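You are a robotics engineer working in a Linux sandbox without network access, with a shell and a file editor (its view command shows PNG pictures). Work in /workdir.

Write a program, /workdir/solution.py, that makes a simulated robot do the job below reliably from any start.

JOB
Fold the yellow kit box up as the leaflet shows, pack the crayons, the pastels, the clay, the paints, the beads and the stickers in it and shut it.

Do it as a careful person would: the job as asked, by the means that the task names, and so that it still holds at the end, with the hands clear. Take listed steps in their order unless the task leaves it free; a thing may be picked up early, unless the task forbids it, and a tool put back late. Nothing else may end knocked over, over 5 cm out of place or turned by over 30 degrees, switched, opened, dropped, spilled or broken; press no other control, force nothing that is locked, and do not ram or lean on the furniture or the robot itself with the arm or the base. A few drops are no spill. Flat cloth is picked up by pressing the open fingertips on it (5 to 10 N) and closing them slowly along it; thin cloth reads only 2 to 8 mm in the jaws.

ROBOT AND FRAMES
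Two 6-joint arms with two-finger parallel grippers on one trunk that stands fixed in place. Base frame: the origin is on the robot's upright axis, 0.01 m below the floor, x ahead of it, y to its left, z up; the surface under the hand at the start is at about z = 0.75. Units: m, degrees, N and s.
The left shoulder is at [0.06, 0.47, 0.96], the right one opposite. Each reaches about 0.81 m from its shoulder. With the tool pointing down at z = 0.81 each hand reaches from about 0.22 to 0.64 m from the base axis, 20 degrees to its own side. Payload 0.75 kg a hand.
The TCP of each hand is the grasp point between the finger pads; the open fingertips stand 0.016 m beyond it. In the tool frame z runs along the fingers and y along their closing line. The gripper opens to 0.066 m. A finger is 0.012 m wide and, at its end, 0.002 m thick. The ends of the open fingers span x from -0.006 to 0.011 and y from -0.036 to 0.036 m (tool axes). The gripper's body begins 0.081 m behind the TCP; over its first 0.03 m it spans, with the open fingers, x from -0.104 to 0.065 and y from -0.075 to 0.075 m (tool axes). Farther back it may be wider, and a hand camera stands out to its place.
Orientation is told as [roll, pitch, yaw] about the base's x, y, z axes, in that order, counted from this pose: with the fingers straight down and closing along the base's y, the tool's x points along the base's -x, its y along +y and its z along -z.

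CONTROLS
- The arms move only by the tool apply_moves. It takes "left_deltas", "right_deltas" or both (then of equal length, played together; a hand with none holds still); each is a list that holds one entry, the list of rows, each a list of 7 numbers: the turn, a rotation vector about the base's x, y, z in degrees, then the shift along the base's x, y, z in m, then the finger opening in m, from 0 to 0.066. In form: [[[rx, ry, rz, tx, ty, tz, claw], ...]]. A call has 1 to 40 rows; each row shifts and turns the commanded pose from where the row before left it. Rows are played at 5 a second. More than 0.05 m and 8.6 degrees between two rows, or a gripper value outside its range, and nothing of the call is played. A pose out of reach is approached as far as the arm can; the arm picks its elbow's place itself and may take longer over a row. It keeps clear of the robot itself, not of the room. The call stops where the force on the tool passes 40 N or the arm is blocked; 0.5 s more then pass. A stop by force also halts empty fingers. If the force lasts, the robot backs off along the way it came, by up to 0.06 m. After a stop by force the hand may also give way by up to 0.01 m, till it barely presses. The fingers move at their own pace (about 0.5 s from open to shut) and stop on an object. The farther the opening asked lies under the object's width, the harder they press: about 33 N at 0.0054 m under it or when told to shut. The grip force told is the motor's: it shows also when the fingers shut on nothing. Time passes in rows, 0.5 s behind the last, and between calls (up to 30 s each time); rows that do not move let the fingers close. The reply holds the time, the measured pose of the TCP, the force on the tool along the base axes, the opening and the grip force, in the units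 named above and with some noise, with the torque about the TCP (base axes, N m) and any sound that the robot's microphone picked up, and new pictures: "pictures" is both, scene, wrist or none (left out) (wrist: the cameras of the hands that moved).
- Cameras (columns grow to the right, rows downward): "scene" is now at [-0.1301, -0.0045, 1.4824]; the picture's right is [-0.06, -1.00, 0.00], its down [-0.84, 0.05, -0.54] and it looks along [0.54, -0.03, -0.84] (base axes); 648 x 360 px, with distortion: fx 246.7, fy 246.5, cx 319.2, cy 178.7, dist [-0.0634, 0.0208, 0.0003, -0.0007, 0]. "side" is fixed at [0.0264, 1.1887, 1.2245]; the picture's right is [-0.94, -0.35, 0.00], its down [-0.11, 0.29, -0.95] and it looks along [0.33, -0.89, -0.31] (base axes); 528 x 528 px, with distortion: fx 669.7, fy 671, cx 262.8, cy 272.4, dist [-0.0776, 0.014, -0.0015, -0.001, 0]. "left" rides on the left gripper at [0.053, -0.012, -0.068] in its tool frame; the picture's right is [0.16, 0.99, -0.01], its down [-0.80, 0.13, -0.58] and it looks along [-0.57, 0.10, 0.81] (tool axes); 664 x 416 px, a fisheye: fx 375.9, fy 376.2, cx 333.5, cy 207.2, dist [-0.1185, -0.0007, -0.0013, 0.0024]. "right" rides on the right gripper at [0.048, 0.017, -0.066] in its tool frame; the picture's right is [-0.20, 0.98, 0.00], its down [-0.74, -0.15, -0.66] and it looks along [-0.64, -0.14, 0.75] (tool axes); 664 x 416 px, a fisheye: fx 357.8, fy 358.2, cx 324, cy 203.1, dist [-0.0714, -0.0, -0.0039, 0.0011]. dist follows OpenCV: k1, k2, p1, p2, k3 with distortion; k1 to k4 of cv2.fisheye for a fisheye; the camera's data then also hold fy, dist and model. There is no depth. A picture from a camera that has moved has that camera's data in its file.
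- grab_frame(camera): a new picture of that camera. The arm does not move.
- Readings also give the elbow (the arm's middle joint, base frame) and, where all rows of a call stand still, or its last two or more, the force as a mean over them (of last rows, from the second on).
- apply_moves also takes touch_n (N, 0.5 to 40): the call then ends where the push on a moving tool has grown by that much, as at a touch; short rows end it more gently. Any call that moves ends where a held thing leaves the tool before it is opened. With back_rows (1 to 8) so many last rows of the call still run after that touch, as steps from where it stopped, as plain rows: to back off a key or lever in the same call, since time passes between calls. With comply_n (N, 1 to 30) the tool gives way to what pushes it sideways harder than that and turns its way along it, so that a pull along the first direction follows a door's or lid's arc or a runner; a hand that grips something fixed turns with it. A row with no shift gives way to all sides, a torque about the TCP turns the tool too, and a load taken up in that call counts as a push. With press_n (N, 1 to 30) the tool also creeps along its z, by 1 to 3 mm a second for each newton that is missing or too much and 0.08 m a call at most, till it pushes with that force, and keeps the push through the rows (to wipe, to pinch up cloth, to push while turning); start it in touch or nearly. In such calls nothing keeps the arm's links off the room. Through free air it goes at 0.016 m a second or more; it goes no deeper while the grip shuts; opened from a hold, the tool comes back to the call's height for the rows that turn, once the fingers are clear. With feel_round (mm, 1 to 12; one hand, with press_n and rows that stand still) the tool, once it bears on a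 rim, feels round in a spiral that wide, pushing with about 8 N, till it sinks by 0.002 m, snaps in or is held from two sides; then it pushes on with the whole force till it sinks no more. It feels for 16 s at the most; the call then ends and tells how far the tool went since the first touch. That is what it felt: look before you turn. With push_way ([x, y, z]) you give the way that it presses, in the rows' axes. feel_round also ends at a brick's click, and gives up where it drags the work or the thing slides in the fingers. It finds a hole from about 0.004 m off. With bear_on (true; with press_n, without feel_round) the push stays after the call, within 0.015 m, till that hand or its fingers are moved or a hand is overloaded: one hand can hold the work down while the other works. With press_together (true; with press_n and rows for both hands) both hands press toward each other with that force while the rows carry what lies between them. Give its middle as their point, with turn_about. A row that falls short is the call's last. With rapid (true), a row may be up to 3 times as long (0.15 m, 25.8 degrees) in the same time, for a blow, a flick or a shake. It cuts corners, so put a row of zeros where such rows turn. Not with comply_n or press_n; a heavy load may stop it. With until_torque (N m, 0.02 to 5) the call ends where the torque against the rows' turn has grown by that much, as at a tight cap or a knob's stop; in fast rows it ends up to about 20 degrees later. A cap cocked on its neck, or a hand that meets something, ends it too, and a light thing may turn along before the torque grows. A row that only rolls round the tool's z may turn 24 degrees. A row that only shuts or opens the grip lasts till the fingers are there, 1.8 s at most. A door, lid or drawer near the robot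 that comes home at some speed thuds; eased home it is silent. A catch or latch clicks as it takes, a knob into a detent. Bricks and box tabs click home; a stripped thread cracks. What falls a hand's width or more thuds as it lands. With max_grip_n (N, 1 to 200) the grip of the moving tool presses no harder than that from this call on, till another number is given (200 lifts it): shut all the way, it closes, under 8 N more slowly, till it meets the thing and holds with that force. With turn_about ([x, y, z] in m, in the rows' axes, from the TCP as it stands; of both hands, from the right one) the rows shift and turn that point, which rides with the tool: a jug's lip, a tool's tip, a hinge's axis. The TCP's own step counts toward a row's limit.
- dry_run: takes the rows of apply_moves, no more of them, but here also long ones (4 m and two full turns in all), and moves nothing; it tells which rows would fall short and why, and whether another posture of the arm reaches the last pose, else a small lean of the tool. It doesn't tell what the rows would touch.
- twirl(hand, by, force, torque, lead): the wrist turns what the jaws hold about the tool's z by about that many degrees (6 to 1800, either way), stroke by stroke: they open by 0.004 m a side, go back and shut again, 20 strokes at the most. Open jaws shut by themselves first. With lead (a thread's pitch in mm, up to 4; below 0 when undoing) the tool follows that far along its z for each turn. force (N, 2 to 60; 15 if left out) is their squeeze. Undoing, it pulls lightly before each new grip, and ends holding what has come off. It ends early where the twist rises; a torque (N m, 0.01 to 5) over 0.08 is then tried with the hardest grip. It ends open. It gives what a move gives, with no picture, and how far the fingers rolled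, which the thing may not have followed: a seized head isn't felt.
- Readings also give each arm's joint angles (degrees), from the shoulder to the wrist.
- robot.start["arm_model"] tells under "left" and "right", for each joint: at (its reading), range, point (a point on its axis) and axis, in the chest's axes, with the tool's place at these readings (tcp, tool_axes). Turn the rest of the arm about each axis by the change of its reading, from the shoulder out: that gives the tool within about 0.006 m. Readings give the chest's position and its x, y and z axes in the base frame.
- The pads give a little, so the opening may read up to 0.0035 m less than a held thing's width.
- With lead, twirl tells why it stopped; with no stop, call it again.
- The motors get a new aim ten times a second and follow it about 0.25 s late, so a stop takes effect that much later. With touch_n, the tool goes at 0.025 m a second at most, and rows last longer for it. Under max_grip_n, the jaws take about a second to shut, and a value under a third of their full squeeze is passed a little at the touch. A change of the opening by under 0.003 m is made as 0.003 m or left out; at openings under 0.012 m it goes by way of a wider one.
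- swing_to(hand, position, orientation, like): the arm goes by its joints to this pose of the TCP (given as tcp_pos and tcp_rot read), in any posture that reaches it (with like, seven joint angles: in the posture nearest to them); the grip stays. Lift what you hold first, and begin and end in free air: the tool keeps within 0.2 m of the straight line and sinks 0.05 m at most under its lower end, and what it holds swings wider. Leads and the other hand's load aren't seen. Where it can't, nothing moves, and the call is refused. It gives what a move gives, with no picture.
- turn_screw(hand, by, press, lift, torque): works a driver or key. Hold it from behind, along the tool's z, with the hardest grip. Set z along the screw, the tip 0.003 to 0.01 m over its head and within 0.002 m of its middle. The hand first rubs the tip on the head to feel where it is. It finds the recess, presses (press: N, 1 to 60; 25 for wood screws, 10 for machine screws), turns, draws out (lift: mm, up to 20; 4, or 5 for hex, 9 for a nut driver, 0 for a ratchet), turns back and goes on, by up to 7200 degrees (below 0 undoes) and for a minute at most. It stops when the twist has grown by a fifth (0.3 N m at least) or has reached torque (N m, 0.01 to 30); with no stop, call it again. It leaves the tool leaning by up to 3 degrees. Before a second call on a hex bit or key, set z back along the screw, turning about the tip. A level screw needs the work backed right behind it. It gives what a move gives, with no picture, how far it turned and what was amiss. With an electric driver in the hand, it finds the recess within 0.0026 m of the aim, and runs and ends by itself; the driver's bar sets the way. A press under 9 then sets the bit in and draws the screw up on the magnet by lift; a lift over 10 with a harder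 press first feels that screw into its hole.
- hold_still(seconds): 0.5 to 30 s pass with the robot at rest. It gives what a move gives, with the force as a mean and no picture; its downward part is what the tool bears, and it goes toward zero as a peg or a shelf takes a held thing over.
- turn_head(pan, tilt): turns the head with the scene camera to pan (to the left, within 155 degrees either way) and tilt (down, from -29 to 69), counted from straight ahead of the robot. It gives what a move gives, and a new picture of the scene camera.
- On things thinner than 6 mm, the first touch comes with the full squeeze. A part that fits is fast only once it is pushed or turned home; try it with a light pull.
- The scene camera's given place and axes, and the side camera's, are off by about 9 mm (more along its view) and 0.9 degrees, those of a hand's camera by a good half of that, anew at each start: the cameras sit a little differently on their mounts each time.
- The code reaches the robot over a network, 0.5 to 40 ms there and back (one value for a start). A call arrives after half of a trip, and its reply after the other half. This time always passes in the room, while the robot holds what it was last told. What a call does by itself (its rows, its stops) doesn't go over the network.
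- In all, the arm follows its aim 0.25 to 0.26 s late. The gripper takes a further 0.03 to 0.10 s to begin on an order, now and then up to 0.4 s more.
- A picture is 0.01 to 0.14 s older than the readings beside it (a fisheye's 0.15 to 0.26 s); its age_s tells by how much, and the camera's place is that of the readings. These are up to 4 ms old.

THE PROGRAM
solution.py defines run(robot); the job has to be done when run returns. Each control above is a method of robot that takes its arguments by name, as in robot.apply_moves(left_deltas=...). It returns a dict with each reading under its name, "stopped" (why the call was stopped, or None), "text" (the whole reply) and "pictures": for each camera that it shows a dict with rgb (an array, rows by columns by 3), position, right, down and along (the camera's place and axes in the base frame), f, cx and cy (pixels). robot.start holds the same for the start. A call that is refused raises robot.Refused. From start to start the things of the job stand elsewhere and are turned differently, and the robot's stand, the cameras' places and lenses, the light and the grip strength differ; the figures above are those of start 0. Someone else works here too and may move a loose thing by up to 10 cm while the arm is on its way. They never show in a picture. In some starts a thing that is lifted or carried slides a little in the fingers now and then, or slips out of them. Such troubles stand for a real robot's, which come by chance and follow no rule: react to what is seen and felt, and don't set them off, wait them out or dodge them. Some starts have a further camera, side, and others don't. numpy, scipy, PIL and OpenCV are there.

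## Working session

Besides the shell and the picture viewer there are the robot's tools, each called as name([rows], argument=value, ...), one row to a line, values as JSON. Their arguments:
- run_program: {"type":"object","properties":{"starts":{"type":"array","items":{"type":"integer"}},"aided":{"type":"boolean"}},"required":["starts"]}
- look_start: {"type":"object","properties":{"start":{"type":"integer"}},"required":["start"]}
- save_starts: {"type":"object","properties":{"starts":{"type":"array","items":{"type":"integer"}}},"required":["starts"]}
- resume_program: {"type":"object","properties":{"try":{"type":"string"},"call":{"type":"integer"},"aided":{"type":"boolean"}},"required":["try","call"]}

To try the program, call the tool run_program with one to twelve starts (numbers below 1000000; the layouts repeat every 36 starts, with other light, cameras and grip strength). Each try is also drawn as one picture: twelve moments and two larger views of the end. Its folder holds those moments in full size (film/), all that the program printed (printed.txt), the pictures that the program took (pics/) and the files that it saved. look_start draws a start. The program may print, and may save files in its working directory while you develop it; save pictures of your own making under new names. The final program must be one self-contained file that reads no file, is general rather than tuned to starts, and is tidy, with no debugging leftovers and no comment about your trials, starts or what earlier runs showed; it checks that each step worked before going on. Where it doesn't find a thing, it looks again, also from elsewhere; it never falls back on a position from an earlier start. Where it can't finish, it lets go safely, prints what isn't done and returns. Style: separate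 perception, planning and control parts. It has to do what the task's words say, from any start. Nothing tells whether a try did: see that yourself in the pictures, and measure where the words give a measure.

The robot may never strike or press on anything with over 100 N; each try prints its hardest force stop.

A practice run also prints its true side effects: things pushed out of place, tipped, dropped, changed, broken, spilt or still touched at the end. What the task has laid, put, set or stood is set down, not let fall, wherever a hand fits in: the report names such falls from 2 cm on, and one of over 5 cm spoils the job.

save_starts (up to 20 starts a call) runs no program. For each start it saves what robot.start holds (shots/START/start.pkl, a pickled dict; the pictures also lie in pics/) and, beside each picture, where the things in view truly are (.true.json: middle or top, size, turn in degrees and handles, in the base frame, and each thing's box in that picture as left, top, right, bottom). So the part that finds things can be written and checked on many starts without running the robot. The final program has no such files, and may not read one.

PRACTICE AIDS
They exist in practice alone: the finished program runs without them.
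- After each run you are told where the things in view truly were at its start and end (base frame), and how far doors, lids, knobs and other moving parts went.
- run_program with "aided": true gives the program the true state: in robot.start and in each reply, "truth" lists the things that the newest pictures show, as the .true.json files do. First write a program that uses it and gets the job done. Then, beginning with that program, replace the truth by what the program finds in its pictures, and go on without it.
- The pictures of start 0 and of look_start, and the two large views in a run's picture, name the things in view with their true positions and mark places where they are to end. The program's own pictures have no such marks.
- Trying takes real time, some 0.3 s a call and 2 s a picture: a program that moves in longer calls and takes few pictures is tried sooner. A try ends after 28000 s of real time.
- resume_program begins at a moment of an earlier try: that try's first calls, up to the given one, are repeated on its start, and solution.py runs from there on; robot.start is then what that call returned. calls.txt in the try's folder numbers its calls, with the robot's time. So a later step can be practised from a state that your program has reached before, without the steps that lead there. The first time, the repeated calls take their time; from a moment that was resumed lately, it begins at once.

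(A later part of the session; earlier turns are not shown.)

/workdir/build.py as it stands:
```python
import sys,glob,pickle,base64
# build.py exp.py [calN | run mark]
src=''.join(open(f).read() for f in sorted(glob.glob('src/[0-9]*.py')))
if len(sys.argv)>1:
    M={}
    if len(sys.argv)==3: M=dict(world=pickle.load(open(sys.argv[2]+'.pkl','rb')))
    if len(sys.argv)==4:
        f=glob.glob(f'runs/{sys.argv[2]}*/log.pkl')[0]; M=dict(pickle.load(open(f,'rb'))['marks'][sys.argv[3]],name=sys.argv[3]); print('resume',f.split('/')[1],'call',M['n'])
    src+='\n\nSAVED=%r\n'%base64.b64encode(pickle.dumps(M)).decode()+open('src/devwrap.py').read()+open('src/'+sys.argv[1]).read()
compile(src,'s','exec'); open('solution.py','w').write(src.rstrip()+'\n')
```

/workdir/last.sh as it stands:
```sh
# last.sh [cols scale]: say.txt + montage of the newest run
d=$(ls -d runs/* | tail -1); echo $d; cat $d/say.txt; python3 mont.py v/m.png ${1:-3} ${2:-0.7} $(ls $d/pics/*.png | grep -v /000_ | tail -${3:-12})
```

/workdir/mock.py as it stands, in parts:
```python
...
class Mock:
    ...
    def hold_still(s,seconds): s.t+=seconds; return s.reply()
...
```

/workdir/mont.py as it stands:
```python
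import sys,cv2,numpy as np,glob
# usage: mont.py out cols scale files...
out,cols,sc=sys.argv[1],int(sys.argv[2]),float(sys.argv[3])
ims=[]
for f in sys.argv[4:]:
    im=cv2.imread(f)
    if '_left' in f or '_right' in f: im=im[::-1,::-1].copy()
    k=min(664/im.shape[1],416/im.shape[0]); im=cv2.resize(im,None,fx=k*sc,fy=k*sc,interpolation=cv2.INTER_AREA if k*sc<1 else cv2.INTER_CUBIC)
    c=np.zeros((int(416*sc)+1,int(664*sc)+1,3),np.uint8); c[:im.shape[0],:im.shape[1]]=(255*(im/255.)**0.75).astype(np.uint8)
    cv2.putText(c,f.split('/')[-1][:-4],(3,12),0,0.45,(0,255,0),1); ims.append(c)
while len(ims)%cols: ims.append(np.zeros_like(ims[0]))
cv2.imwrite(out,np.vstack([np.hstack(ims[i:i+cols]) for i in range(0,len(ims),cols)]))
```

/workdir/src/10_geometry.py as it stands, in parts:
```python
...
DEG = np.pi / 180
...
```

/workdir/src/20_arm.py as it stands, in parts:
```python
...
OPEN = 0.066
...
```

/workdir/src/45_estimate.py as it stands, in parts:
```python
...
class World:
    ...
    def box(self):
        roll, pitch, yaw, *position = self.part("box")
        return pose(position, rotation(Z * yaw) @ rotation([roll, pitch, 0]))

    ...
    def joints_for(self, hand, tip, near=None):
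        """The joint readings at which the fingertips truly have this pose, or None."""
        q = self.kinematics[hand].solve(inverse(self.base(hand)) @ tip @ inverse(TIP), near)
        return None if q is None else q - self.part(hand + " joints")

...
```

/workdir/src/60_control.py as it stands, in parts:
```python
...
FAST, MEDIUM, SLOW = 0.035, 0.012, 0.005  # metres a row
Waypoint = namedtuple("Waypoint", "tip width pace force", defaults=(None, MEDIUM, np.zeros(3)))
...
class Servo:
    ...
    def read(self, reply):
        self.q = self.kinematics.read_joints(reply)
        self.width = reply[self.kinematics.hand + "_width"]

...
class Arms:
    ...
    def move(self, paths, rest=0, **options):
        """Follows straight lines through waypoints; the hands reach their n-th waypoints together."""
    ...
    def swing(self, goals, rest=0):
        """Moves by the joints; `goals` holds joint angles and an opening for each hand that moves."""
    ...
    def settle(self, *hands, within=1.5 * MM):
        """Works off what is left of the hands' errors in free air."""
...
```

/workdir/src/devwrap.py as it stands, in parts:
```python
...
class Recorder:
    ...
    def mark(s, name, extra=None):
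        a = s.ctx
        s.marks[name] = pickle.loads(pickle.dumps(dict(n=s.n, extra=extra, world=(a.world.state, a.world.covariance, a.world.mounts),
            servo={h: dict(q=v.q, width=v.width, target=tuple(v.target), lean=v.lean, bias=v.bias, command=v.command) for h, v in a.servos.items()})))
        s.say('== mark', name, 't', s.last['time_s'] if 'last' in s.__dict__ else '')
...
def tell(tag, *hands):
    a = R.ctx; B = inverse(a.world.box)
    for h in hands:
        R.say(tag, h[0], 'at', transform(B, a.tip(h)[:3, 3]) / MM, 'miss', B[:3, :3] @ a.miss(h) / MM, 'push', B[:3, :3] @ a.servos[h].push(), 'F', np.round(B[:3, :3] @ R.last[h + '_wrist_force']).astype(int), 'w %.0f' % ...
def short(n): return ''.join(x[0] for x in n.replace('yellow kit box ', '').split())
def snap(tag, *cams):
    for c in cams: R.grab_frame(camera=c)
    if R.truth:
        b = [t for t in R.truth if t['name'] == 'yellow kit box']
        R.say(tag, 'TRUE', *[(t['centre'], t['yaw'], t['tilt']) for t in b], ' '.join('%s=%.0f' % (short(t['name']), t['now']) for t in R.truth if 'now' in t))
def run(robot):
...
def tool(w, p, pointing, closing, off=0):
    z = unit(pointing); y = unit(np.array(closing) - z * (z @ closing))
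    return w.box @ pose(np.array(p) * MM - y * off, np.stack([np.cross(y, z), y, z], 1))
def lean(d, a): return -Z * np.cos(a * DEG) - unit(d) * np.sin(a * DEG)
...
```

View /workdir/v/m.png

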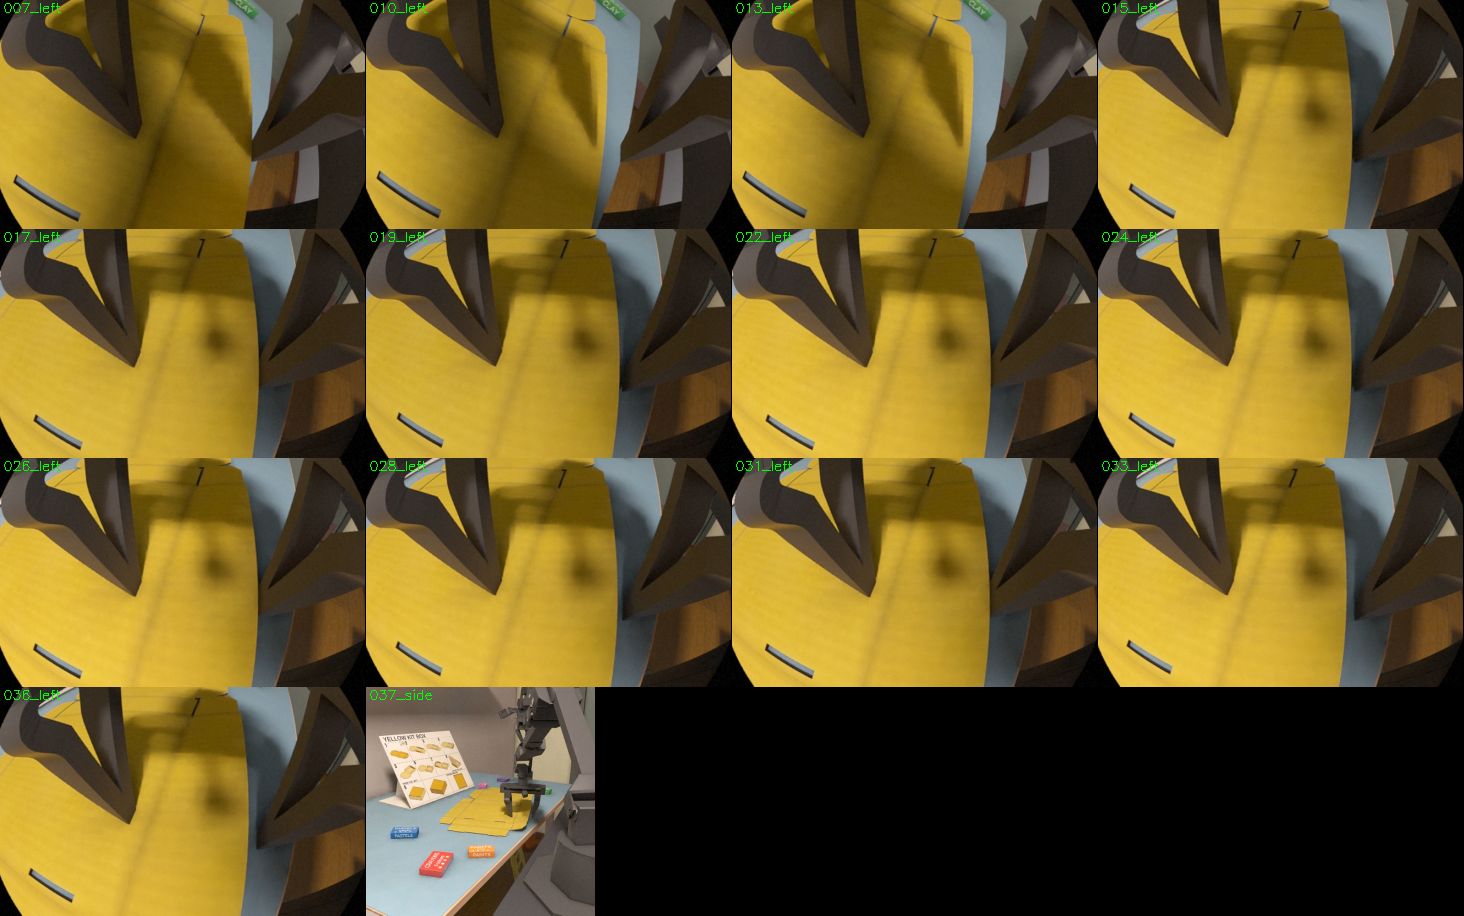

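```bash
cd /workdir && cat > src/e5.py <<'EOF'
def experiment(a, w):
    L = lambda x, z, t=2.5, wd=0.066: tool(w, (x, -30, z), lean(X, t), -X, wd / 2)   # inner finger's face
    a.swing({'left': (w.joints_for('left', L(84, 60)), OPEN)})
    F = -15 * Z; S = a.servos['left']
    a.move({'left': [Waypoint(L(84, 12), OPEN)]}, rest=1); a.settle('left'); tell('hover', 'left')
    a.move({'left': [Waypoint(L(84, 2), pace=SLOW), Waypoint(L(84, 2), force=F)]}, rest=2); tell('down', 'left')
    t = 2.5
    for k, wd in enumerate((.062, .06, .055, .03, .015)):
        a.move({'left': [Waypoint(L(84, 2, t, wd), 0.012, force=F)]}, rest=5, max_grip_n=8 if k == 0 else 6); tell('grip', 'left'); snap('grip', 'left')
        if S.width < .03: break
        a.move({'left': [Waypoint(L(84, 2, -30, wd=S.width - .004), pace=.012, force=F)]}, rest=1); tell('roll', 'left'); snap('roll', 'left')
        t = 0
        a.move({'left': [Waypoint(L(84, 2, -30), OPEN, force=F), Waypoint(L(84, 2, -30), OPEN, force=F), Waypoint(L(84, 2, t), OPEN, force=F)]}, rest=1); tell('back', 'left'); snap('back', 'left')
    C = lambda th, r=20: tool(w, (96.5 + r * np.cos(th * DEG), -30, 1.5 + r * np.sin(th * DEG)), lean(X, 90 - th), -X)
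    a.move({'left': [Waypoint(C(85), .04)]}, rest=2); snap('free', 'left')
    R.mark('up')
    for th in (100, 115, 130):
        a.move({'left': [Waypoint(C(90)), Waypoint(C(90), 0.0)]}, rest=4, max_grip_n=15)
        a.move({'left': [Waypoint(C(x)) for x in np.arange(95, th + 1, 5)]}, rest=2); tell('bend', 'left'); snap('bend %d' % th, 'left')
        a.move({'left': [Waypoint(C(th), .04), Waypoint(C(90))]}, rest=2); snap('free', 'left')
    R.hold_still(seconds=10); snap('10s', 'left', 'side')
EOF
python3 build.py e5.py cal1 && python3 mock.py 1
```

```text
ERROR ], -169.0, 0) rbe=0 rlw=0 bw=-0 l=0 rfe=-0 fw=-0 wt=-0 iw=0
[21] free TRUE ([0.439, 0.0, 0.75], -169.0, 0) rbe=0 rlw=0 bw=-0 l=0 rfe=-0 fw=-0 wt=-0 iw=0
[22] Traceback (most recent call last):
  File "solution.py", line 742, in run
    try: experiment(a, a.world)
         ~~~~~~~~~~^^^^^^^^^^^^
  File "solution.py", line 768, in experiment
    a.move({'left': [Waypoint(C(x)) for x in np.arange(95, th + 1, 5)]}, rest=2); tell('bend', 'left'); snap('bend %d' % th, 'left')
    ~~~~~~^^^^^^^^^^^^^^^^^^^^^^^^^^^^^^^^^^^^^^^^^^^^^^^^^^^^^^^^^^^^^^^^^^^^^^
  File "solution.py", line 658, in move
    raise Failure(f"the {hand} hand cannot reach its way")
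Failure: the left hand cannot reach its way

 time 24 calls 16 pics 6
```

```bash
cd /workdir && sed -i 's/lean(X, 90 - th), -X)/rotation(Y * (90 - th) * DEG) @ lean(-Y, 20), -X)/' src/e5.py && python3 build.py e5.py cal1 && python3 mock.py 1
```

```text
ok time 39 calls 19 pics 10
```

run_program(starts=[1], aided=true)

```text
start 1: the program ran to its end; ended at 76 s after 56 calls; force stops 0; side effects: none; picture: runs/012_start1/film.png
truly, at the start (base frame, m): yellow kit box middle [0.439, 0.0, 0.75], turned -169.0 degrees; crayons middle [0.403, 0.405, 0.757], turned -76.0 degrees; yellow kit box inside top [0.44, -0.002, 0.752], turned -169.0 degrees; pastels middle [0.587, 0.298, 0.758], turned -150.0 degrees; clay middle [0.333, -0.355, 0.76], turned 172.0 degrees; paints middle [0.335, 0.305, 0.758], turned -150.0 degrees; beads middle [0.621, -0.319, 0.759], turned -76.0 degrees; stickers middle [0.584, -0.494, 0.756], turned -10.0 degrees; yellow kit box right back ear middle [0.342, -0.138, 0.75], turned to 0.0 degrees (shut 90.0, open 0.0); yellow kit box right lid wing middle [0.374, -0.249, 0.75], turned to 0.0 degrees (shut 90.0, open 0.0); yellow kit box back wall middle [0.462, -0.115, 0.75], turned to -0.0 degrees (shut 90.0, open 0.0); yellow kit box lid middle [0.483, -0.225, 0.75], turned to 0.0 degrees (shut 90.0, open 0.0); yellow kit box right front ear middle [0.298, 0.092, 0.75], turned to -0.0 degrees (shut 90.0, open 0.0); yellow kit box front wall middle [0.417, 0.114, 0.75], turned to -0.0 degrees (shut 90.0, open 0.0); yellow kit box wall top middle [0.412, 0.142, 0.75], turned to -0.0 degrees (shut 90.0, open 0.0); yellow kit box inner wall middle [0.407, 0.17, 0.75], turned to 0.0 degrees (shut 90.0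, open 0.0)
truly, at the end (base frame, m): yellow kit box middle [0.5, -0.004, 0.75], turned -175.0 degrees; crayons middle [0.403, 0.405, 0.757], turned -76.0 degrees; yellow kit box inside top [0.5, -0.005, 0.752], turned -175.0 degrees; pastels middle [0.587, 0.298, 0.758], turned -150.0 degrees; clay middle [0.333, -0.355, 0.76], turned 172.0 degrees; paints middle [0.335, 0.305, 0.758], turned -150.0 degrees; beads middle [0.637, -0.332, 0.759], turned -81.0 degrees; stickers middle [0.584, -0.494, 0.756], turned -10.0 degrees; yellow kit box right side middle [0.38, -0.014, 0.758], turned to 17.2 degrees (shut 90.0, open 0.0); yellow kit box right front ear middle [0.37, 0.103, 0.758], turned to 0.0 degrees (shut 90.0, open 0.0); yellow kit box right back ear middle [0.39, -0.13, 0.758], turned to 0.0 degrees (shut 90.0, open 0.0); yellow kit box front wall middle [0.49, 0.113, 0.75], turned to 0.1 degrees (shut 90.0, open 0.0); yellow kit box wall top middle [0.488, 0.141, 0.75], turned to -0.0 degrees (shut 90.0, open 0.0); yellow kit box inner wall middle [0.485, 0.169, 0.75], turned to 0.0 degrees (shut 90.0, open 0.0); yellow kit box back wall middle [0.51, -0.12, 0.75], turned to -0.0 degrees (shut 90.0, open 0.0); yellow kit box right lid wing middle [0.408, -0.244, 0.75], turned to 0.8 degrees (shut 90.0, open 0.0)
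truly, parts that move: yellow kit box right back ear turns from 90 (shut) to 0 (open) degrees: 0 at the start, 0 to 0 on the way, 0 at the end; yellow kit box right lid wing turns from 90 (shut) to 0 (open) degrees: 0 at the start, 0 to 0.8 on the way, 0.8 at the end; yellow kit box back wall turns from 90 (shut) to 0 (open) degrees: -0 at the start, -0.1 to -0 on the way, -0 at the end; yellow kit box lid turns from 90 (shut) to 0 (open) degrees: 0 at the start, 0 to 0 on the way, 0 at the end; yellow kit box right front ear turns from 90 (shut) to 0 (open) degrees: -0 at the start, -0.1 to -0 on the way, 0 at the end; yellow kit box front wall turns from 90 (shut) to 0 (open) degrees: -0 at the start, -0 to 0.1 on the way, 0.1 at the end; yellow kit box wall top turns from 90 (shut) to 0 (open) degrees: -0 at the start, -0 to -0 on the way, -0 at the end; yellow kit box inner wall turns from 90 (shut) to 0 (open) degrees: 0 at the start, 0 to 0 on the way, 0 at the end
```

```bash
cd /workdir && sh last.sh 5 0.42 20
```

```text
runs/012_start1
[5] hover l at [116.2 -30.5  11.3] miss [-0.8 -0.5  0.7] push [ 0.1  0.1 -0.5] F [-4 11 -5] w 66
[6] down l at [117.1 -31.4   0.8] miss [ 0.1 -1.4  0.2] push [  0.1  -0.2 -14.7] F [-1  5 23] w 66
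[7] grip l at [115.4 -31.3   0.7] miss [ 0.5 -1.3  0.1] push [ -0.3   0.6 -15.4] F [ 2 -1 19] w 62
[8] grip TRUE ([0.439, -0.001, 0.75], -169.0, 0) rs=0 rfe=0 fw=0 rbe=0 wt=-0 iw=-0 bw=0 ls=0
[9] roll l at [ 98.3 -32.2   7.2] miss [-10.8  -2.2  -9.2] push [ 2.  -1.5 -8.6] F [ 4 -6 10] w 16
[10] roll TRUE ([0.434, 0.0, 0.75], -168.0, 0) rs=5 rfe=0 fw=0 wt=-0 rbe=0 iw=-0 bw=0 ls=0
[11] back l at [121.4 -28.2   2.3] miss [4.4 1.8 0.3] push [ -0.3  -1.4 -14. ] F [-2 13  8] w 66
[12] back TRUE ([0.438, -0.004, 0.75], -169.0, 0) rs=5 rfe=0 rbe=0 fw=0 wt=-0 iw=-0 bw=0 ls=0
[13] grip l at [118.6 -28.5   2.1] miss [4.6 1.5 0.1] push [ -0.3  -1.4 -13.9] F [  6 -10  20] w 60
[14] grip TRUE ([0.438, -0.004, 0.75], -169.0, 0) rs=5 rfe=0 fw=0 rbe=0 wt=-0 iw=-0 bw=0 ls=0
[15] roll l at [112.5 -26.5  16.9] miss [4.2 3.5 0.9] push [ -0.4  -1.5 -14.1] F [ 2 -5 24] w 57
[16] roll TRUE ([0.439, -0.004, 0.75], -168.0, 0) rs=39 rfe=0 fw=0 rbe=0 wt=-0 iw=-0 bw=0 ls=0
[17] back l at [120.7 -27.5   2.4] miss [3.7 2.5 0.4] push [  0.2  -2.3 -13.4] F [-4 14  7] w 66
[18] back TRUE ([0.439, -0.004, 0.75], -168.0, 0) rs=14 rfe=0 rbe=0 fw=0 wt=-0 iw=-0 bw=0 ls=0
[19] grip l at [117.6 -27.9   2.2] miss [6.1 2.1 0.2] push [ -1.   -0.4 -15. ] F [  6 -10  19] w 58
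[20] grip TRUE ([0.439, -0.004, 0.75], -168.0, 0) rs=14 rfe=0 fw=0 rbe=0 wt=-0 iw=-0 bw=0 ls=0
[21] roll l at [111.3 -26.7  16.4] miss [3.7 3.3 0.8] push [  0.1  -2.3 -13.6] F [  8 -15  24] w 55
[22] roll TRUE ([0.439, -0.004, 0.75], -168.0, 0) rs=50 rfe=0 fw=0 rbe=0 wt=-0 iw=-0 bw=0 ls=0
[23] back l at [119.9 -27.4   2.3] miss [2.9 2.6 0.3] push [  0.3  -2.4 -13.3] F [-1  6  6] w 66
[24] back TRUE ([0.44, -0.003, 0.75], -168.0, 0) rs=21 rfe=0 rbe=0 fw=0 wt=-0 iw=-0 bw=-0 ls=0
[25] grip l at [114.7 -27.6   2.3] miss [15.7  2.4  0.3] push [ -2.4  -0.  -15.4] F [  9 -10  23] w 55
[26] grip TRUE ([0.44, -0.003, 0.75], -168.0, 0) rs=21 rfe=0 fw=0 rbe=0 wt=-0 iw=-0 bw=0 ls=0
[27] roll l at [108.6 -26.9  15.4] miss [2.3 3.1 0.6] push [  0.5  -3.  -12.2] F [  8 -15  23] w 51
[28] roll TRUE ([0.441, -0.003, 0.75], -168.0, 0) rs=57 rfe=0 fw=0 rbe=0 wt=-0 iw=-0 bw=0 ls=0
[29] back l at [118.7 -27.7   2.1] miss [1.7 2.3 0.1] push [  0.5  -2.4 -13.1] F [-3 14  8] w 66
[30] back TRUE ([0.442, -0.003, 0.75], -168.0, 0) rs=25 rfe=0 rbe=0 fw=0 wt=-0 iw=-0 bw=0 ls=0
[31] grip l at [110.7 -25.9   2.3] miss [19.2  4.1  0.3] push [ -2.8  -0.3 -15.3] F [ 11 -15  24] w 54
[32] grip TRUE ([0.444, -0.004, 0.75], -168.0, 0) rs=25 rfe=0 fw=0 rbe=0 wt=-0 iw=-0 bw=0 ls=0
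[33] roll l at [105.1 -26.2  14.8] miss [-0.5  3.8  0.4] push [  0.8  -2.8 -13.6] F [  6 -11  21] w 49
[34] roll TRUE ([0.444, -0.004, 0.75], -167.0, 0) rs=61 rfe=0 fw=0 rbe=0 wt=-0 iw=-0 bw=0 ls=0
[35] back l at [117.4 -28.4   2.3] miss [0.4 1.6 0.3] push [  0.7  -2.3 -13.2] F [-4 13  9] w 66
[36] back TRUE ([0.443, -0.002, 0.75], -168.0, 0) rs=27 rfe=0 rbe=0 fw=0 wt=-0 iw=-0 bw=0 ls=0
[38] free TRUE ([0.459, 0.0, 0.753], -170.0, 1) rs=27 rfe=0 fw=-0 rbe=0 wt=-0 iw=-0 bw=-0 rlw=0
[38] == mark up t 42.1
[40] bend l at [ 92.7 -30.6  20.4] miss [-0.3 -0.6 -0.8] push [ 0.3 -0.7  1.3] F [ 5 -9  2] w 0
[41] bend 100 TRUE ([0.483, -0.001, 0.75], -173.0, 0) rs=20 rfe=-0 rbe=-0 fw=0 wt=-0 iw=0 bw=-0 rlw=0
[43] free TRUE ([0.481, -0.001, 0.75], -173.0, 0) rs=20 rfe=-0 rbe=-0 fw=-0 wt=-0 iw=0 bw=-0 rlw=0
[45] bend l at [ 88.7 -30.   18.5] miss [ 0.7 -0.  -1.1] push [ 0.3 -1.   0.9] F [ 6 -9  4] w 0
[46] bend 115 TRUE ([0.486, -0.001, 0.75], -174.0, 0) rs=19 rfe=-0 rbe=-0 fw=0 wt=-0 iw=0 bw=-0 rlw=0
[48] free TRUE ([0.49, -0.001, 0.75], -175.0, 0) rs=20 rfe=-0 rbe=-0 fw=0 wt=-0 iw=0 bw=-0 rlw=0
[50] bend l at [ 85.6 -29.7  16.7] miss [ 1.9  0.3 -0.1] push [ 0.2 -1.2  1. ] F [  8 -10   5] w 0
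[51] bend 130 TRUE ([0.486, -0.001, 0.75], -174.0, 0) rs=17 rfe=-0 rbe=-0 fw=0 wt=-0 iw=0 bw=-0 rlw=0
[53] free TRUE ([0.5, -0.004, 0.75], -175.0, 0) rs=17 rfe=0 rbe=0 fw=0 wt=-0 iw=0 bw=-0 rlw=1
[56] 10s TRUE ([0.5, -0.004, 0.75], -175.0, 0) rs=17 rfe=0 rbe=0 fw=0 wt=-0 iw=0 bw=-0 rlw=1
```

View /workdir/v/m.png

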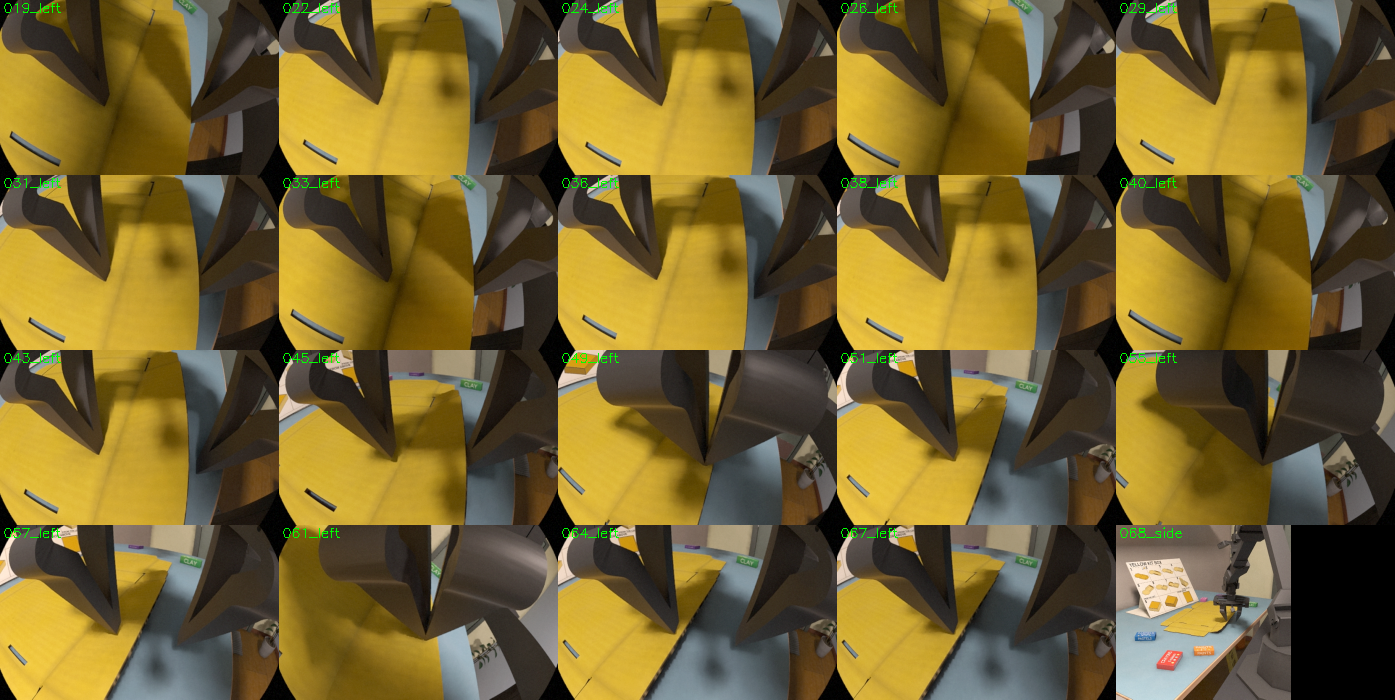

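```bash
cd /workdir && cat > src/e5.py <<'EOF'
def experiment(a, w):
    L = lambda x, z, t=2.5, wd=0.066: tool(w, (x, -50, z), lean(X, t), -X, wd / 2)   # inner finger's face
    H = lambda z: tool(w, (-10, 65, z), lean((0, 1, 0), 32), (1, 0, 0))
    a.swing({'left': (w.joints_for('left', L(84, 60)), OPEN), 'right': (w.joints_for('right', H(60)), OPEN)})
    F = -15 * Z; S = a.servos['left']
    a.move({'left': [Waypoint(L(84, 12), OPEN)], 'right': [Waypoint(H(14))]}, rest=1); a.settle('left'); tell('hover', 'left')
    a.move({'left': [Waypoint(L(84, 2), pace=SLOW), Waypoint(L(84, 2), force=F)], 'right': [Waypoint(H(5), pace=SLOW), Waypoint(H(5), force=F)]}, rest=2); tell('down', 'left', 'right')
    a.move({'left': [Waypoint(L(84, 2, 2.5, .062), 0.045, force=F)]}, rest=5, max_grip_n=8); tell('grip', 'left')
    a.move({'left': [Waypoint(L(84, 2, -30, wd=.058), pace=.006, force=F)]}, rest=1); tell('roll', 'left')
    def P(th, t, s=10, back=0):
        al = max(th, 84.5 - t) * DEG; th = th * DEG; o = 1.5 + back
        return tool(w, (96.5 + 50 * np.cos(th) - s * np.cos(al) + o * np.sin(al), -50, 1.5 + 50 * np.sin(th) - s * np.sin(al) - o * np.cos(al)), lean(X, t), -X, -.033)
    a.move({'left': [Waypoint(L(84, 2, -30), OPEN, force=F), Waypoint(L(84, 2, -30), OPEN), Waypoint(L(86, 8, 0)), Waypoint(P(20, 20, back=5))]}, rest=1); tell('back', 'left'); snap('back', 'left')
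    R.mark('up')
    T = lambda th: np.interp(th, (40, 110), (20, 0))
    lo = 20
    for hi in (70, 90, 110, 130, 150, 170):
        a.move({'left': [Waypoint(P(x, T(x))) for x in np.arange(lo, hi + 1, 10)]}, rest=2); tell('bend', 'left'); snap('bend %d' % hi, 'left')
        lo = hi // 20 * 10 - 10
        a.move({'left': [Waypoint(P(x, T(x))) for x in np.arange(hi, lo - 1, -10)]}, rest=2); snap('free', 'left')
    R.hold_still(seconds=20); snap('20s', 'left', 'side')
EOF
python3 build.py e5.py cal1 && python3 mock.py 1
```

```text
ok time 70 calls 23 pics 15
```

run_program(starts=[1], aided=true)

```text
start 1: the program ran to its end; ended at 69 s after 34 calls; force stops 0; side effects: kit box is still touched; picture: runs/013_start1/film.png
truly, at the start (base frame, m): yellow kit box middle [0.439, 0.0, 0.75], turned -169.0 degrees; crayons middle [0.403, 0.405, 0.757], turned -76.0 degrees; yellow kit box inside top [0.44, -0.002, 0.752], turned -169.0 degrees; pastels middle [0.587, 0.298, 0.758], turned -150.0 degrees; clay middle [0.333, -0.355, 0.76], turned 172.0 degrees; paints middle [0.335, 0.305, 0.758], turned -150.0 degrees; beads middle [0.621, -0.319, 0.759], turned -76.0 degrees; stickers middle [0.584, -0.494, 0.756], turned -10.0 degrees; yellow kit box right back ear middle [0.342, -0.138, 0.75], turned to 0.0 degrees (shut 90.0, open 0.0); yellow kit box right lid wing middle [0.374, -0.249, 0.75], turned to 0.0 degrees (shut 90.0, open 0.0); yellow kit box back wall middle [0.462, -0.115, 0.75], turned to -0.0 degrees (shut 90.0, open 0.0); yellow kit box lid middle [0.483, -0.225, 0.75], turned to 0.0 degrees (shut 90.0, open 0.0); yellow kit box right front ear middle [0.298, 0.092, 0.75], turned to -0.0 degrees (shut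 90.0, open 0.0); yellow kit box front wall middle [0.417, 0.114, 0.75], turned to -0.0 degrees (shut 90.0, open 0.0); yellow kit box wall top middle [0.412, 0.142, 0.75], turned to -0.0 degrees (shut 90.0, open 0.0); yellow kit box inner wall middle [0.407, 0.17, 0.75], turned to 0.0 degrees (shut 90.0, open 0.0)
truly, at the end (base frame, m): yellow kit box middle [0.44, 0.0, 0.75], turned -169.0 degrees; crayons middle [0.403, 0.405, 0.757], turned -76.0 degrees; yellow kit box inside top [0.441, -0.002, 0.752], turned -169.0 degrees; pastels middle [0.587, 0.298, 0.758], turned -150.0 degrees; clay middle [0.333, -0.355, 0.76], turned 172.0 degrees; paints middle [0.335, 0.305, 0.758], turned -150.0 degrees; beads middle [0.621, -0.319, 0.759], turned -76.0 degrees; stickers middle [0.584, -0.494, 0.756], turned -10.0 degrees; yellow kit box back wall middle [0.462, -0.115, 0.75], turned to 0.0 degrees (shut 90.0, open 0.0); yellow kit box right side middle [0.34, -0.019, 0.775], turned to 77.6 degrees (shut 90.0, open 0.0); yellow kit box right front ear middle [0.314, 0.095, 0.774], turned to -8.5 degrees (shut 90.0, open 0.0); yellow kit box left back ear middle [0.581, -0.092, 0.75], turned to 0.0 degrees (shut 90.0, open 0.0); yellow kit box front wall middle [0.419, 0.115, 0.75], turned to -0.0 degrees (shut 90.0, open 0.0); yellow kit box right back ear middle [0.358, -0.134, 0.774], turned to -8.5 degrees (shut 90.0, open 0.0); yellow kit box left side middle [0.56, 0.022, 0.75], turned to 0.0 degrees (shut 90.0, open 0.0); yellow kit box wall top middle [0.413, 0.142, 0.75], turned to -0.0 degrees (shut 90.0, open 0.0)
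truly, parts that move: yellow kit box right back ear turns from 90 (shut) to 0 (open) degrees: 0 at the start, -20.1 to 0 on the way, -8.5 at the end; yellow kit box right lid wing turns from 90 (shut) to 0 (open) degrees: 0 at the start, 0 to 0 on the way, 0 at the end; yellow kit box back wall turns from 90 (shut) to 0 (open) degrees: -0 at the start, -0 to -0 on the way, 0 at the end; yellow kit box lid turns from 90 (shut) to 0 (open) degrees: 0 at the start, 0 to 0 on the way, -0 at the end; yellow kit box right front ear turns from 90 (shut) to 0 (open) degrees: -0 at the start, -20.1 to -0 on the way, -8.5 at the end; yellow kit box front wall turns from 90 (shut) to 0 (open) degrees: -0 at the start, -0 to -0 on the way, -0 at the end; yellow kit box wall top turns from 90 (shut) to 0 (open) degrees: -0 at the start, -0 to -0 on the way, -0 at the end; yellow kit box inner wall turns from 90 (shut) to 0 (open) degrees: 0 at the start, 0 to 0 on the way, 0 at the end
```

```bash
cd /workdir && sh last.sh 5 0.42 20
```

```text
runs/013_start1
[2] hover l at [116.3 -50.3  10.5] miss [-0.7 -0.3 -0.1] push [ 0.2 -0.2  0.3] F [-1  1  4] w 66
[3] down l at [116.3 -50.8   0.6] miss [-0.7 -0.8  0. ] push [  0.4  -0.6 -14.3] F [-2  4 24] w 66
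[3] down r at [-10.9  65.5   5.9] miss [-0.9  0.5  0.9] push [  0.5   0.2 -15.5] F [-8 -3 21] w 66
[4] grip l at [116.2 -50.7   0.6] miss [ 1.3 -0.7 -0.1] push [ -0.1  -0.2 -14.7] F [ 1 -1 22] w 64
[5] roll l at [109.5 -50.2  16.8] miss [ 0.4 -0.2  0.3] push [  0.1  -0.8 -12.7] F [  9 -19  25] w 58
[6] back l at [113.9 -50.4  16.2] miss [-0.1 -0.4 -1.9] push [ 0.6 -1.2  2.4] F [-3 13 -5] w 66
[7] back TRUE ([0.44, 0.0, 0.75], -169.0, 0) bw=0 rs=14 rfe=0 lbe=0 ls=0 rbe=0 fw=-0 l=-0
[7] == mark up t 14.9
[8] bend l at [ 95.9 -47.9  40.5] miss [16.1  2.1 -4.5] push [-2.5 -0.   2.8] F [  9 -15   0] w 66
[9] bend 70 TRUE ([0.44, 0.0, 0.75], -169.0, 0) bw=0 rs=50 rfe=0 lbe=0 rbe=0 ls=0 fw=-0 wt=-0
[11] free TRUE ([0.44, 0.0, 0.75], -169.0, 0) bw=0 rs=23 rfe=-0 lbe=0 ls=0 rbe=0 fw=-0 wt=-0
[12] bend l at [ 83.8 -45.3  43.2] miss [18.6  4.7 -1.6] push [-2.3 -1.6  2. ] F [ 11 -14   2] w 66
[13] bend 90 TRUE ([0.44, 0.0, 0.75], -169.0, 0) bw=0 rs=66 rfe=-0 lbe=0 rbe=0 fw=-0 ls=0 wt=-0
[15] free TRUE ([0.44, 0.0, 0.75], -169.0, 0) bw=0 rs=32 rfe=-0 lbe=0 ls=0 rbe=0 fw=-0 wt=-0
[16] bend l at [ 65.5 -43.9  39.9] miss [14.3  6.1  0.3] push [-1.6 -1.8  0.6] F [ 9 -9  3] w 66
[17] bend 110 TRUE ([0.44, 0.0, 0.75], -169.0, 0) bw=0 rs=88 rfe=-0 fw=-0 rbe=0 lbe=0 ls=0 wt=-0
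[19] free TRUE ([0.44, 0.0, 0.75], -169.0, 0) bw=0 rs=44 rfe=-0 lbe=0 rbe=0 ls=0 fw=-0 wt=-0
[20] bend l at [ 57.  -42.1  33.6] miss [18.1  7.9  0.5] push [-2.1 -1.8  0.4] F [ 11 -12   5] w 66
[21] bend 130 TRUE ([0.44, 0.0, 0.75], -169.0, 0) bw=0 rs=101 rfe=-0 fw=-0 rbe=0 lbe=0 wt=-0 ls=0
[23] free TRUE ([0.44, 0.0, 0.75], -169.0, 0) bw=0 rs=51 rfe=-0 lbe=0 rbe=0 fw=-0 ls=0 wt=-0
[24] bend l at [ 39.7 -43.3  25.3] miss [10.1  6.7  2.5] push [-1.2 -1.  -1.6] F [  8 -10   5] w 66
[25] bend 150 TRUE ([0.44, 0.0, 0.75], -169.0, 0) bw=0 rs=134 rfe=-0 fw=-0 rbe=-0 wt=-0 lbe=0 ls=0
[27] free TRUE ([0.44, 0.0, 0.75], -169.0, 0) bw=0 rs=69 rfe=-0 lbe=0 rbe=-0 fw=-0 ls=0 wt=-0
[28] bend l at [ 34.1 -43.6  22. ] miss [ 9.7  6.4 12.1] push [-2.1  0.7 -8.6] F [  9 -14  19] w 66
[29] bend 170 TRUE ([0.44, 0.0, 0.75], -169.0, 0) bw=0 rs=144 rfe=-20 fw=-0 rbe=-20 wt=-0 lbe=0 ls=0
[31] free TRUE ([0.44, 0.0, 0.75], -169.0, 0) bw=0 rs=78 rfe=-8 lbe=0 fw=-0 rbe=-8 ls=0 wt=-0
[34] 20s TRUE ([0.44, 0.0, 0.75], -169.0, 0) bw=0 rs=78 rfe=-8 lbe=0 fw=-0 rbe=-8 ls=0 wt=-0
```

View /workdir/v/m.png

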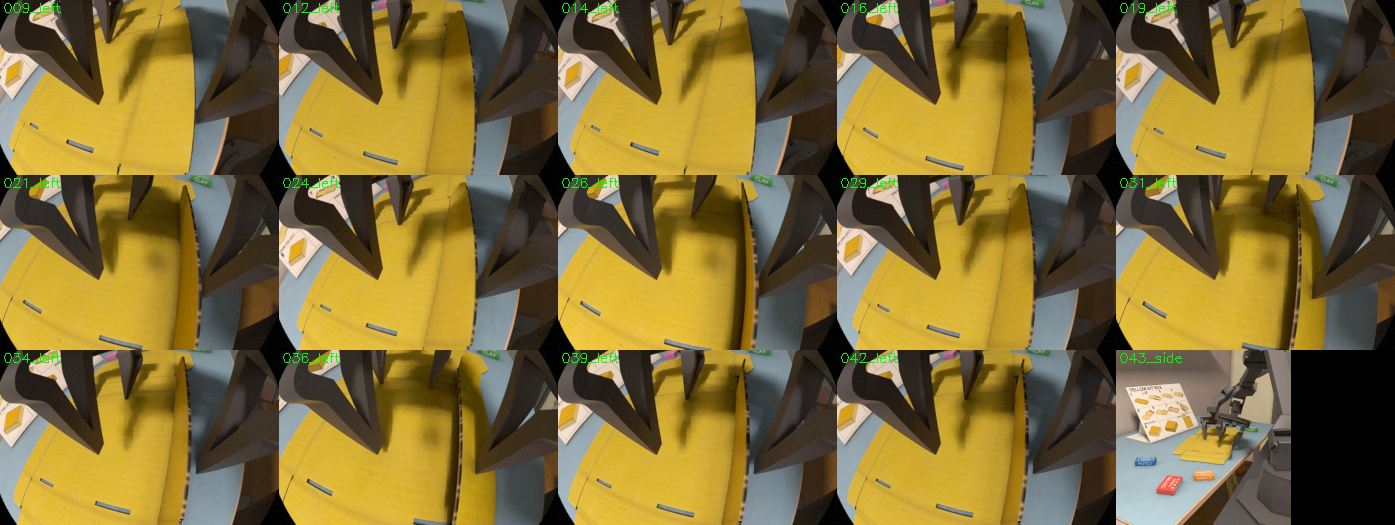

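```bash
cd /workdir
cat > src/e6.py <<'EOF'
def experiment(a, w):
    def P(th, t, s=10, back=0):
        al = max(th, 84.5 - t) * DEG; th = th * DEG; o = 1.5 + back
        return tool(w, (96.5 + 50 * np.cos(th) - s * np.cos(al) + o * np.sin(al), -50, 1.5 + 50 * np.sin(th) - s * np.sin(al) - o * np.cos(al)), lean(X, t), -X, -.033)
    T = lambda th: np.interp(th, (40, 110), (20, 0))
    W = lambda x, f=0: Waypoint(P(x, T(x)), force=f * w.box[:3, :3] @ [-np.sin(x * DEG), 0, np.cos(x * DEG)])
    lo = 20
    for hi, hold, f in ((110, 0, 2.3), (110, 0, 2.3), (110, 20, 2.3), (135, 20, 2.3), (150, 0, 15), (160, 0, 25)):
        a.move({'left': [W(x, 2.3) for x in np.linspace(lo, hi, 8)] + [W(hi, f)]}, rest=2); tell('bend', 'left'); snap('bend %d' % hi, 'left')
        if hold: R.hold_still(seconds=hold); snap('held', 'left')
        lo = 40
        a.move({'left': [W(x) for x in np.linspace(hi, lo, 6)]}, rest=2); snap('free', 'left')
EOF
python3 build.py e6.py 013 up && python3 mock.py 1
```

```text
resume 013_start1 call 7
ok time 72 calls 14 pics 14
```

resume_program(try="013_start1", call=7, aided=true)

```text
start 1: the program ran to its end; ended at 85 s after 25 calls; force stops 1, the hardest at 42 N; side effects: kit box is still touched; kit box right side is still touched; picture: runs/014_start1/film.png
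truly, at the start (base frame, m): yellow kit box middle [0.439, 0.0, 0.75], turned -169.0 degrees; crayons middle [0.403, 0.405, 0.757], turned -76.0 degrees; yellow kit box inside top [0.44, -0.002, 0.752], turned -169.0 degrees; pastels middle [0.587, 0.298, 0.758], turned -150.0 degrees; clay middle [0.333, -0.355, 0.76], turned 172.0 degrees; paints middle [0.335, 0.305, 0.758], turned -150.0 degrees; beads middle [0.621, -0.319, 0.759], turned -76.0 degrees; stickers middle [0.584, -0.494, 0.756], turned -10.0 degrees; yellow kit box right back ear middle [0.342, -0.138, 0.75], turned to 0.0 degrees (shut 90.0, open 0.0); yellow kit box right lid wing middle [0.374, -0.249, 0.75], turned to 0.0 degrees (shut 90.0, open 0.0); yellow kit box back wall middle [0.462, -0.115, 0.75], turned to -0.0 degrees (shut 90.0, open 0.0); yellow kit box lid middle [0.483, -0.225, 0.75], turned to 0.0 degrees (shut 90.0, open 0.0); yellow kit box right front ear middle [0.298, 0.092, 0.75], turned to -0.0 degrees (shut 90.0, open 0.0); yellow kit box front wall middle [0.417, 0.114, 0.75], turned to -0.0 degrees (shut 90.0, open 0.0); yellow kit box wall top middle [0.412, 0.142, 0.75], turned to -0.0 degrees (shut 90.0, open 0.0); yellow kit box inner wall middle [0.407, 0.17, 0.75], turned to 0.0 degrees (shut 90.0, open 0.0)
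truly, at the end (base frame, m): yellow kit box middle [0.442, 0.0, 0.75], turned -169.0 degrees; crayons middle [0.403, 0.405, 0.757], turned -76.0 degrees; yellow kit box inside top [0.442, -0.002, 0.752], turned -169.0 degrees; pastels middle [0.587, 0.298, 0.758], turned -150.0 degrees; clay middle [0.333, -0.355, 0.76], turned 172.0 degrees; paints middle [0.335, 0.305, 0.758], turned -150.0 degrees; beads middle [0.621, -0.319, 0.759], turned -76.0 degrees; stickers middle [0.584, -0.494, 0.756], turned -10.0 degrees; yellow kit box back wall middle [0.463, -0.115, 0.75], turned to 0.0 degrees (shut 90.0, open 0.0); yellow kit box right side middle [0.367, -0.015, 0.764], turned to 146.1 degrees (shut 90.0, open 0.0); yellow kit box right front ear middle [0.338, 0.095, 0.777], turned to -32.1 degrees (shut 90.0, open 0.0); yellow kit box front wall middle [0.42, 0.114, 0.75], turned to 0.0 degrees (shut 90.0, open 0.0); yellow kit box right back ear middle [0.38, -0.126, 0.776], turned to -32.0 degrees (shut 90.0, open 0.0); yellow kit box wall top middle [0.415, 0.142, 0.75], turned to 0.0 degrees (shut 90.0, open 0.0); yellow kit box left back ear middle [0.583, -0.092, 0.75], turned to 0.0 degrees (shut 90.0, open 0.0); yellow kit box left side middle [0.561, 0.022, 0.75], turned to 0.0 degrees (shut 90.0, open 0.0)
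truly, parts that move: yellow kit box right back ear turns from 90 (shut) to 0 (open) degrees: 0 at the start, -32.1 to 0 on the way, -32 at the end; yellow kit box right lid wing turns from 90 (shut) to 0 (open) degrees: 0 at the start, 0 to 0 on the way, 0 at the end; yellow kit box back wall turns from 90 (shut) to 0 (open) degrees: -0 at the start, -0 to -0 on the way, 0 at the end; yellow kit box lid turns from 90 (shut) to 0 (open) degrees: 0 at the start, 0 to 0 on the way, -0 at the end; yellow kit box right front ear turns from 90 (shut) to 0 (open) degrees: -0 at the start, -32.2 to -0 on the way, -32.1 at the end; yellow kit box front wall turns from 90 (shut) to 0 (open) degrees: -0 at the start, -0 to -0 on the way, 0 at the end; yellow kit box wall top turns from 90 (shut) to 0 (open) degrees: -0 at the start, -0 to -0 on the way, 0 at the end; yellow kit box inner wall turns from 90 (shut) to 0 (open) degrees: 0 at the start, 0 to 0 on the way, 0 at the end
```

```bash
cd /workdir && sh last.sh 5 0.42 20; head -12 runs/013*/calls.txt | cut -c1-150
```

```text
runs/014_start1
[8] bend l at [ 53.1 -47.4  40.3] miss [1.8 2.6 0.7] push [-1.8 -1.5 -0.3] F [ 10 -11   3] w 66
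[9] bend 110 TRUE ([0.44, 0.0, 0.75], -169.0, 0) bw=0 rs=106 rfe=0 fw=-0 rbe=0 lbe=0 wt=-0 ls=0
[11] free TRUE ([0.44, 0.0, 0.75], -169.0, 0) bw=0 rs=54 rfe=0 lbe=0 rbe=0 ls=0 fw=-0 wt=-0
[12] bend l at [ 51.7 -50.9  37.7] miss [ 0.5 -0.9 -1.9] push [-1.6 -1.2  1.7] F [ 11 -14   2] w 66
[13] bend 110 TRUE ([0.44, 0.0, 0.75], -169.0, 0) bw=0 rs=109 rfe=-0 fw=-0 rbe=0 lbe=0 wt=-0 ls=0
[15] free TRUE ([0.44, 0.0, 0.75], -169.0, 0) bw=0 rs=58 rfe=-0 lbe=0 rbe=0 ls=0 fw=-0 wt=-0
[16] bend l at [ 51.4 -51.1  37.5] miss [ 0.2 -1.1 -2.1] push [-1.2 -1.8  2.3] F [ 10 -12   2] w 66
[17] bend 110 TRUE ([0.44, 0.0, 0.75], -169.0, 0) bw=0 rs=109 rfe=-0 fw=-0 rbe=0 lbe=0 wt=-0 ls=0
[19] held TRUE ([0.44, 0.0, 0.75], -169.0, 0) bw=0 rs=109 rfe=0 fw=-0 rbe=0 lbe=0 wt=-0 ls=0
[21] free TRUE ([0.44, 0.0, 0.75], -169.0, 0) bw=0 rs=64 rfe=0 lbe=0 rbe=0 ls=0 fw=-0 wt=-0
[22] bend l at [ 35.6 -50.5  29.7] miss [-0.7 -0.5 -1.2] push [-1.5  0.  -0.9] F [  9 -12   5] w 66
[23] bend 135 TRUE ([0.44, 0.0, 0.75], -169.0, 0) bw=0 rs=134 rfe=-0 fw=-0 rbe=-0 wt=-0 lbe=0 ls=0
[25] held TRUE ([0.44, 0.0, 0.75], -169.0, 0) bw=0 rs=134 rfe=-0 fw=-0 rbe=-0 wt=0 lbe=0 ls=0
[27] free TRUE ([0.44, 0.0, 0.75], -169.0, 0) bw=0 rs=80 rfe=-0 lbe=0 rbe=-0 ls=0 fw=-0 wt=-0
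[28] bend l at [ 30.2 -47.9  23. ] miss [0.6 2.1 0.2] push [ -6.5  -2.  -11.6] F [14 -7 22] w 66
[29] bend 150 TRUE ([0.44, 0.0, 0.75], -169.0, 0) bw=0 rs=146 fw=-0 rfe=-25 rbe=-25 wt=0 lbe=0 ls=0
[31] free TRUE ([0.441, 0.0, 0.75], -169.0, 0) bw=0 rs=83 rfe=-11 lbe=0 rbe=-11 ls=0 fw=-0 wt=-0
[32]    ! ['stops so far: 1, the hardest at 42 N', 'stopped in row 12 (left hand): the force on the tool passed its limit at 42 N (the readings are from after the stop); the commanded pose is now the measured one']
[32] Traceback (most recent call last):
  File "solution.py", line 742, in run
    try: experiment(a, a.world)
         ~~~~~~~~~~^^^^^^^^^^^^
  File "solution.py", line 758, in experiment
    a.move({'left': [W(x, 2.3) for x in np.linspace(lo, hi, 8)] + [W(hi, f)]}, rest=2); tell('bend', 'left'); snap('bend %d' % hi, 'left')
    ~~~~~~^^^^^^^^^^^^^^^^^^^^^^^^^^^^^^^^^^^^^^^^^^^^^^^^^^^^^^^^^^^^^^^^^^^^^^^^^^^^
  File "solution.py", line 661, in move
    self.play({hand: part[1:] for hand, part in rows.items()}, rest, **options)
    ~~~~~~~~~^^^^^^^^^^^^^^^^^^^^^^^^^^^^^^^^^^^^^^^^^^^^^^^^^^^^^^^^^^^^^^^^^^
  File "solution.py", line 642, in play
    raise Failure(reply["stopped"])
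<run_path>.Failure: stopped in row 12 (left hand): the force on the tool passed its limit at 42 N (the readings are from after the stop); the commanded pose is now the measured one

1 3.8 s apply_moves
2 5.3 s apply_moves
3 6.8 s apply_moves
4 8.6 s apply_moves
5 11.8 s apply_moves
6 14.9 s apply_moves
7 14.9 s grab_frame
8 17.1 s apply_moves
9 17.1 s grab_frame
10 19.3 s apply_moves
11 19.3 s grab_frame
12 21.8 s apply_moves
```

```bash
cd /workdir && python3 - <<'EOF'
s=open('src/e6.py').read()
s=s.replace("((110, 0, 2.3), (110, 0, 2.3), (110, 20, 2.3), (135, 20, 2.3), (150, 0, 15), (160, 0, 25))","((135, 0, 2.6), (135, 4, 2.6), (135, 10, 2.6), (135, 20, 2.6), (135, 30, 2.6), (135, 30, 2.6), (148, 20, 10))")
s+="    R.hold_still(seconds=30); snap('later', 'left')\n"
s=s.replace("tell('bend', 'left'); snap('bend %d' % hi, 'left')","").replace("if hold: R.hold_still(seconds=hold); snap('held', 'left')","if hold: R.hold_still(seconds=hold)\n        snap('held %d'%hold, 'left')")
open('src/e6.py','w').write(s)
s=open('src/devwrap.py').read()
s=s.replace("""' '.join('%s=%.0f' % (short(t['name']), t['now']) for t in R.truth if 'now' in t))""","""' '.join(sorted('%s=%.1f' % (short(t['name']), t['now']) for t in R.truth if abs(t.get('now', 0)) > .5)))""")
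open('src/devwrap.py','w').write(s)
EOF
python3 build.py e6.py 013 up && python3 mock.py 1
```

```text
resume 013_start1 call 7
ok time 181 calls 21 pics 15
```

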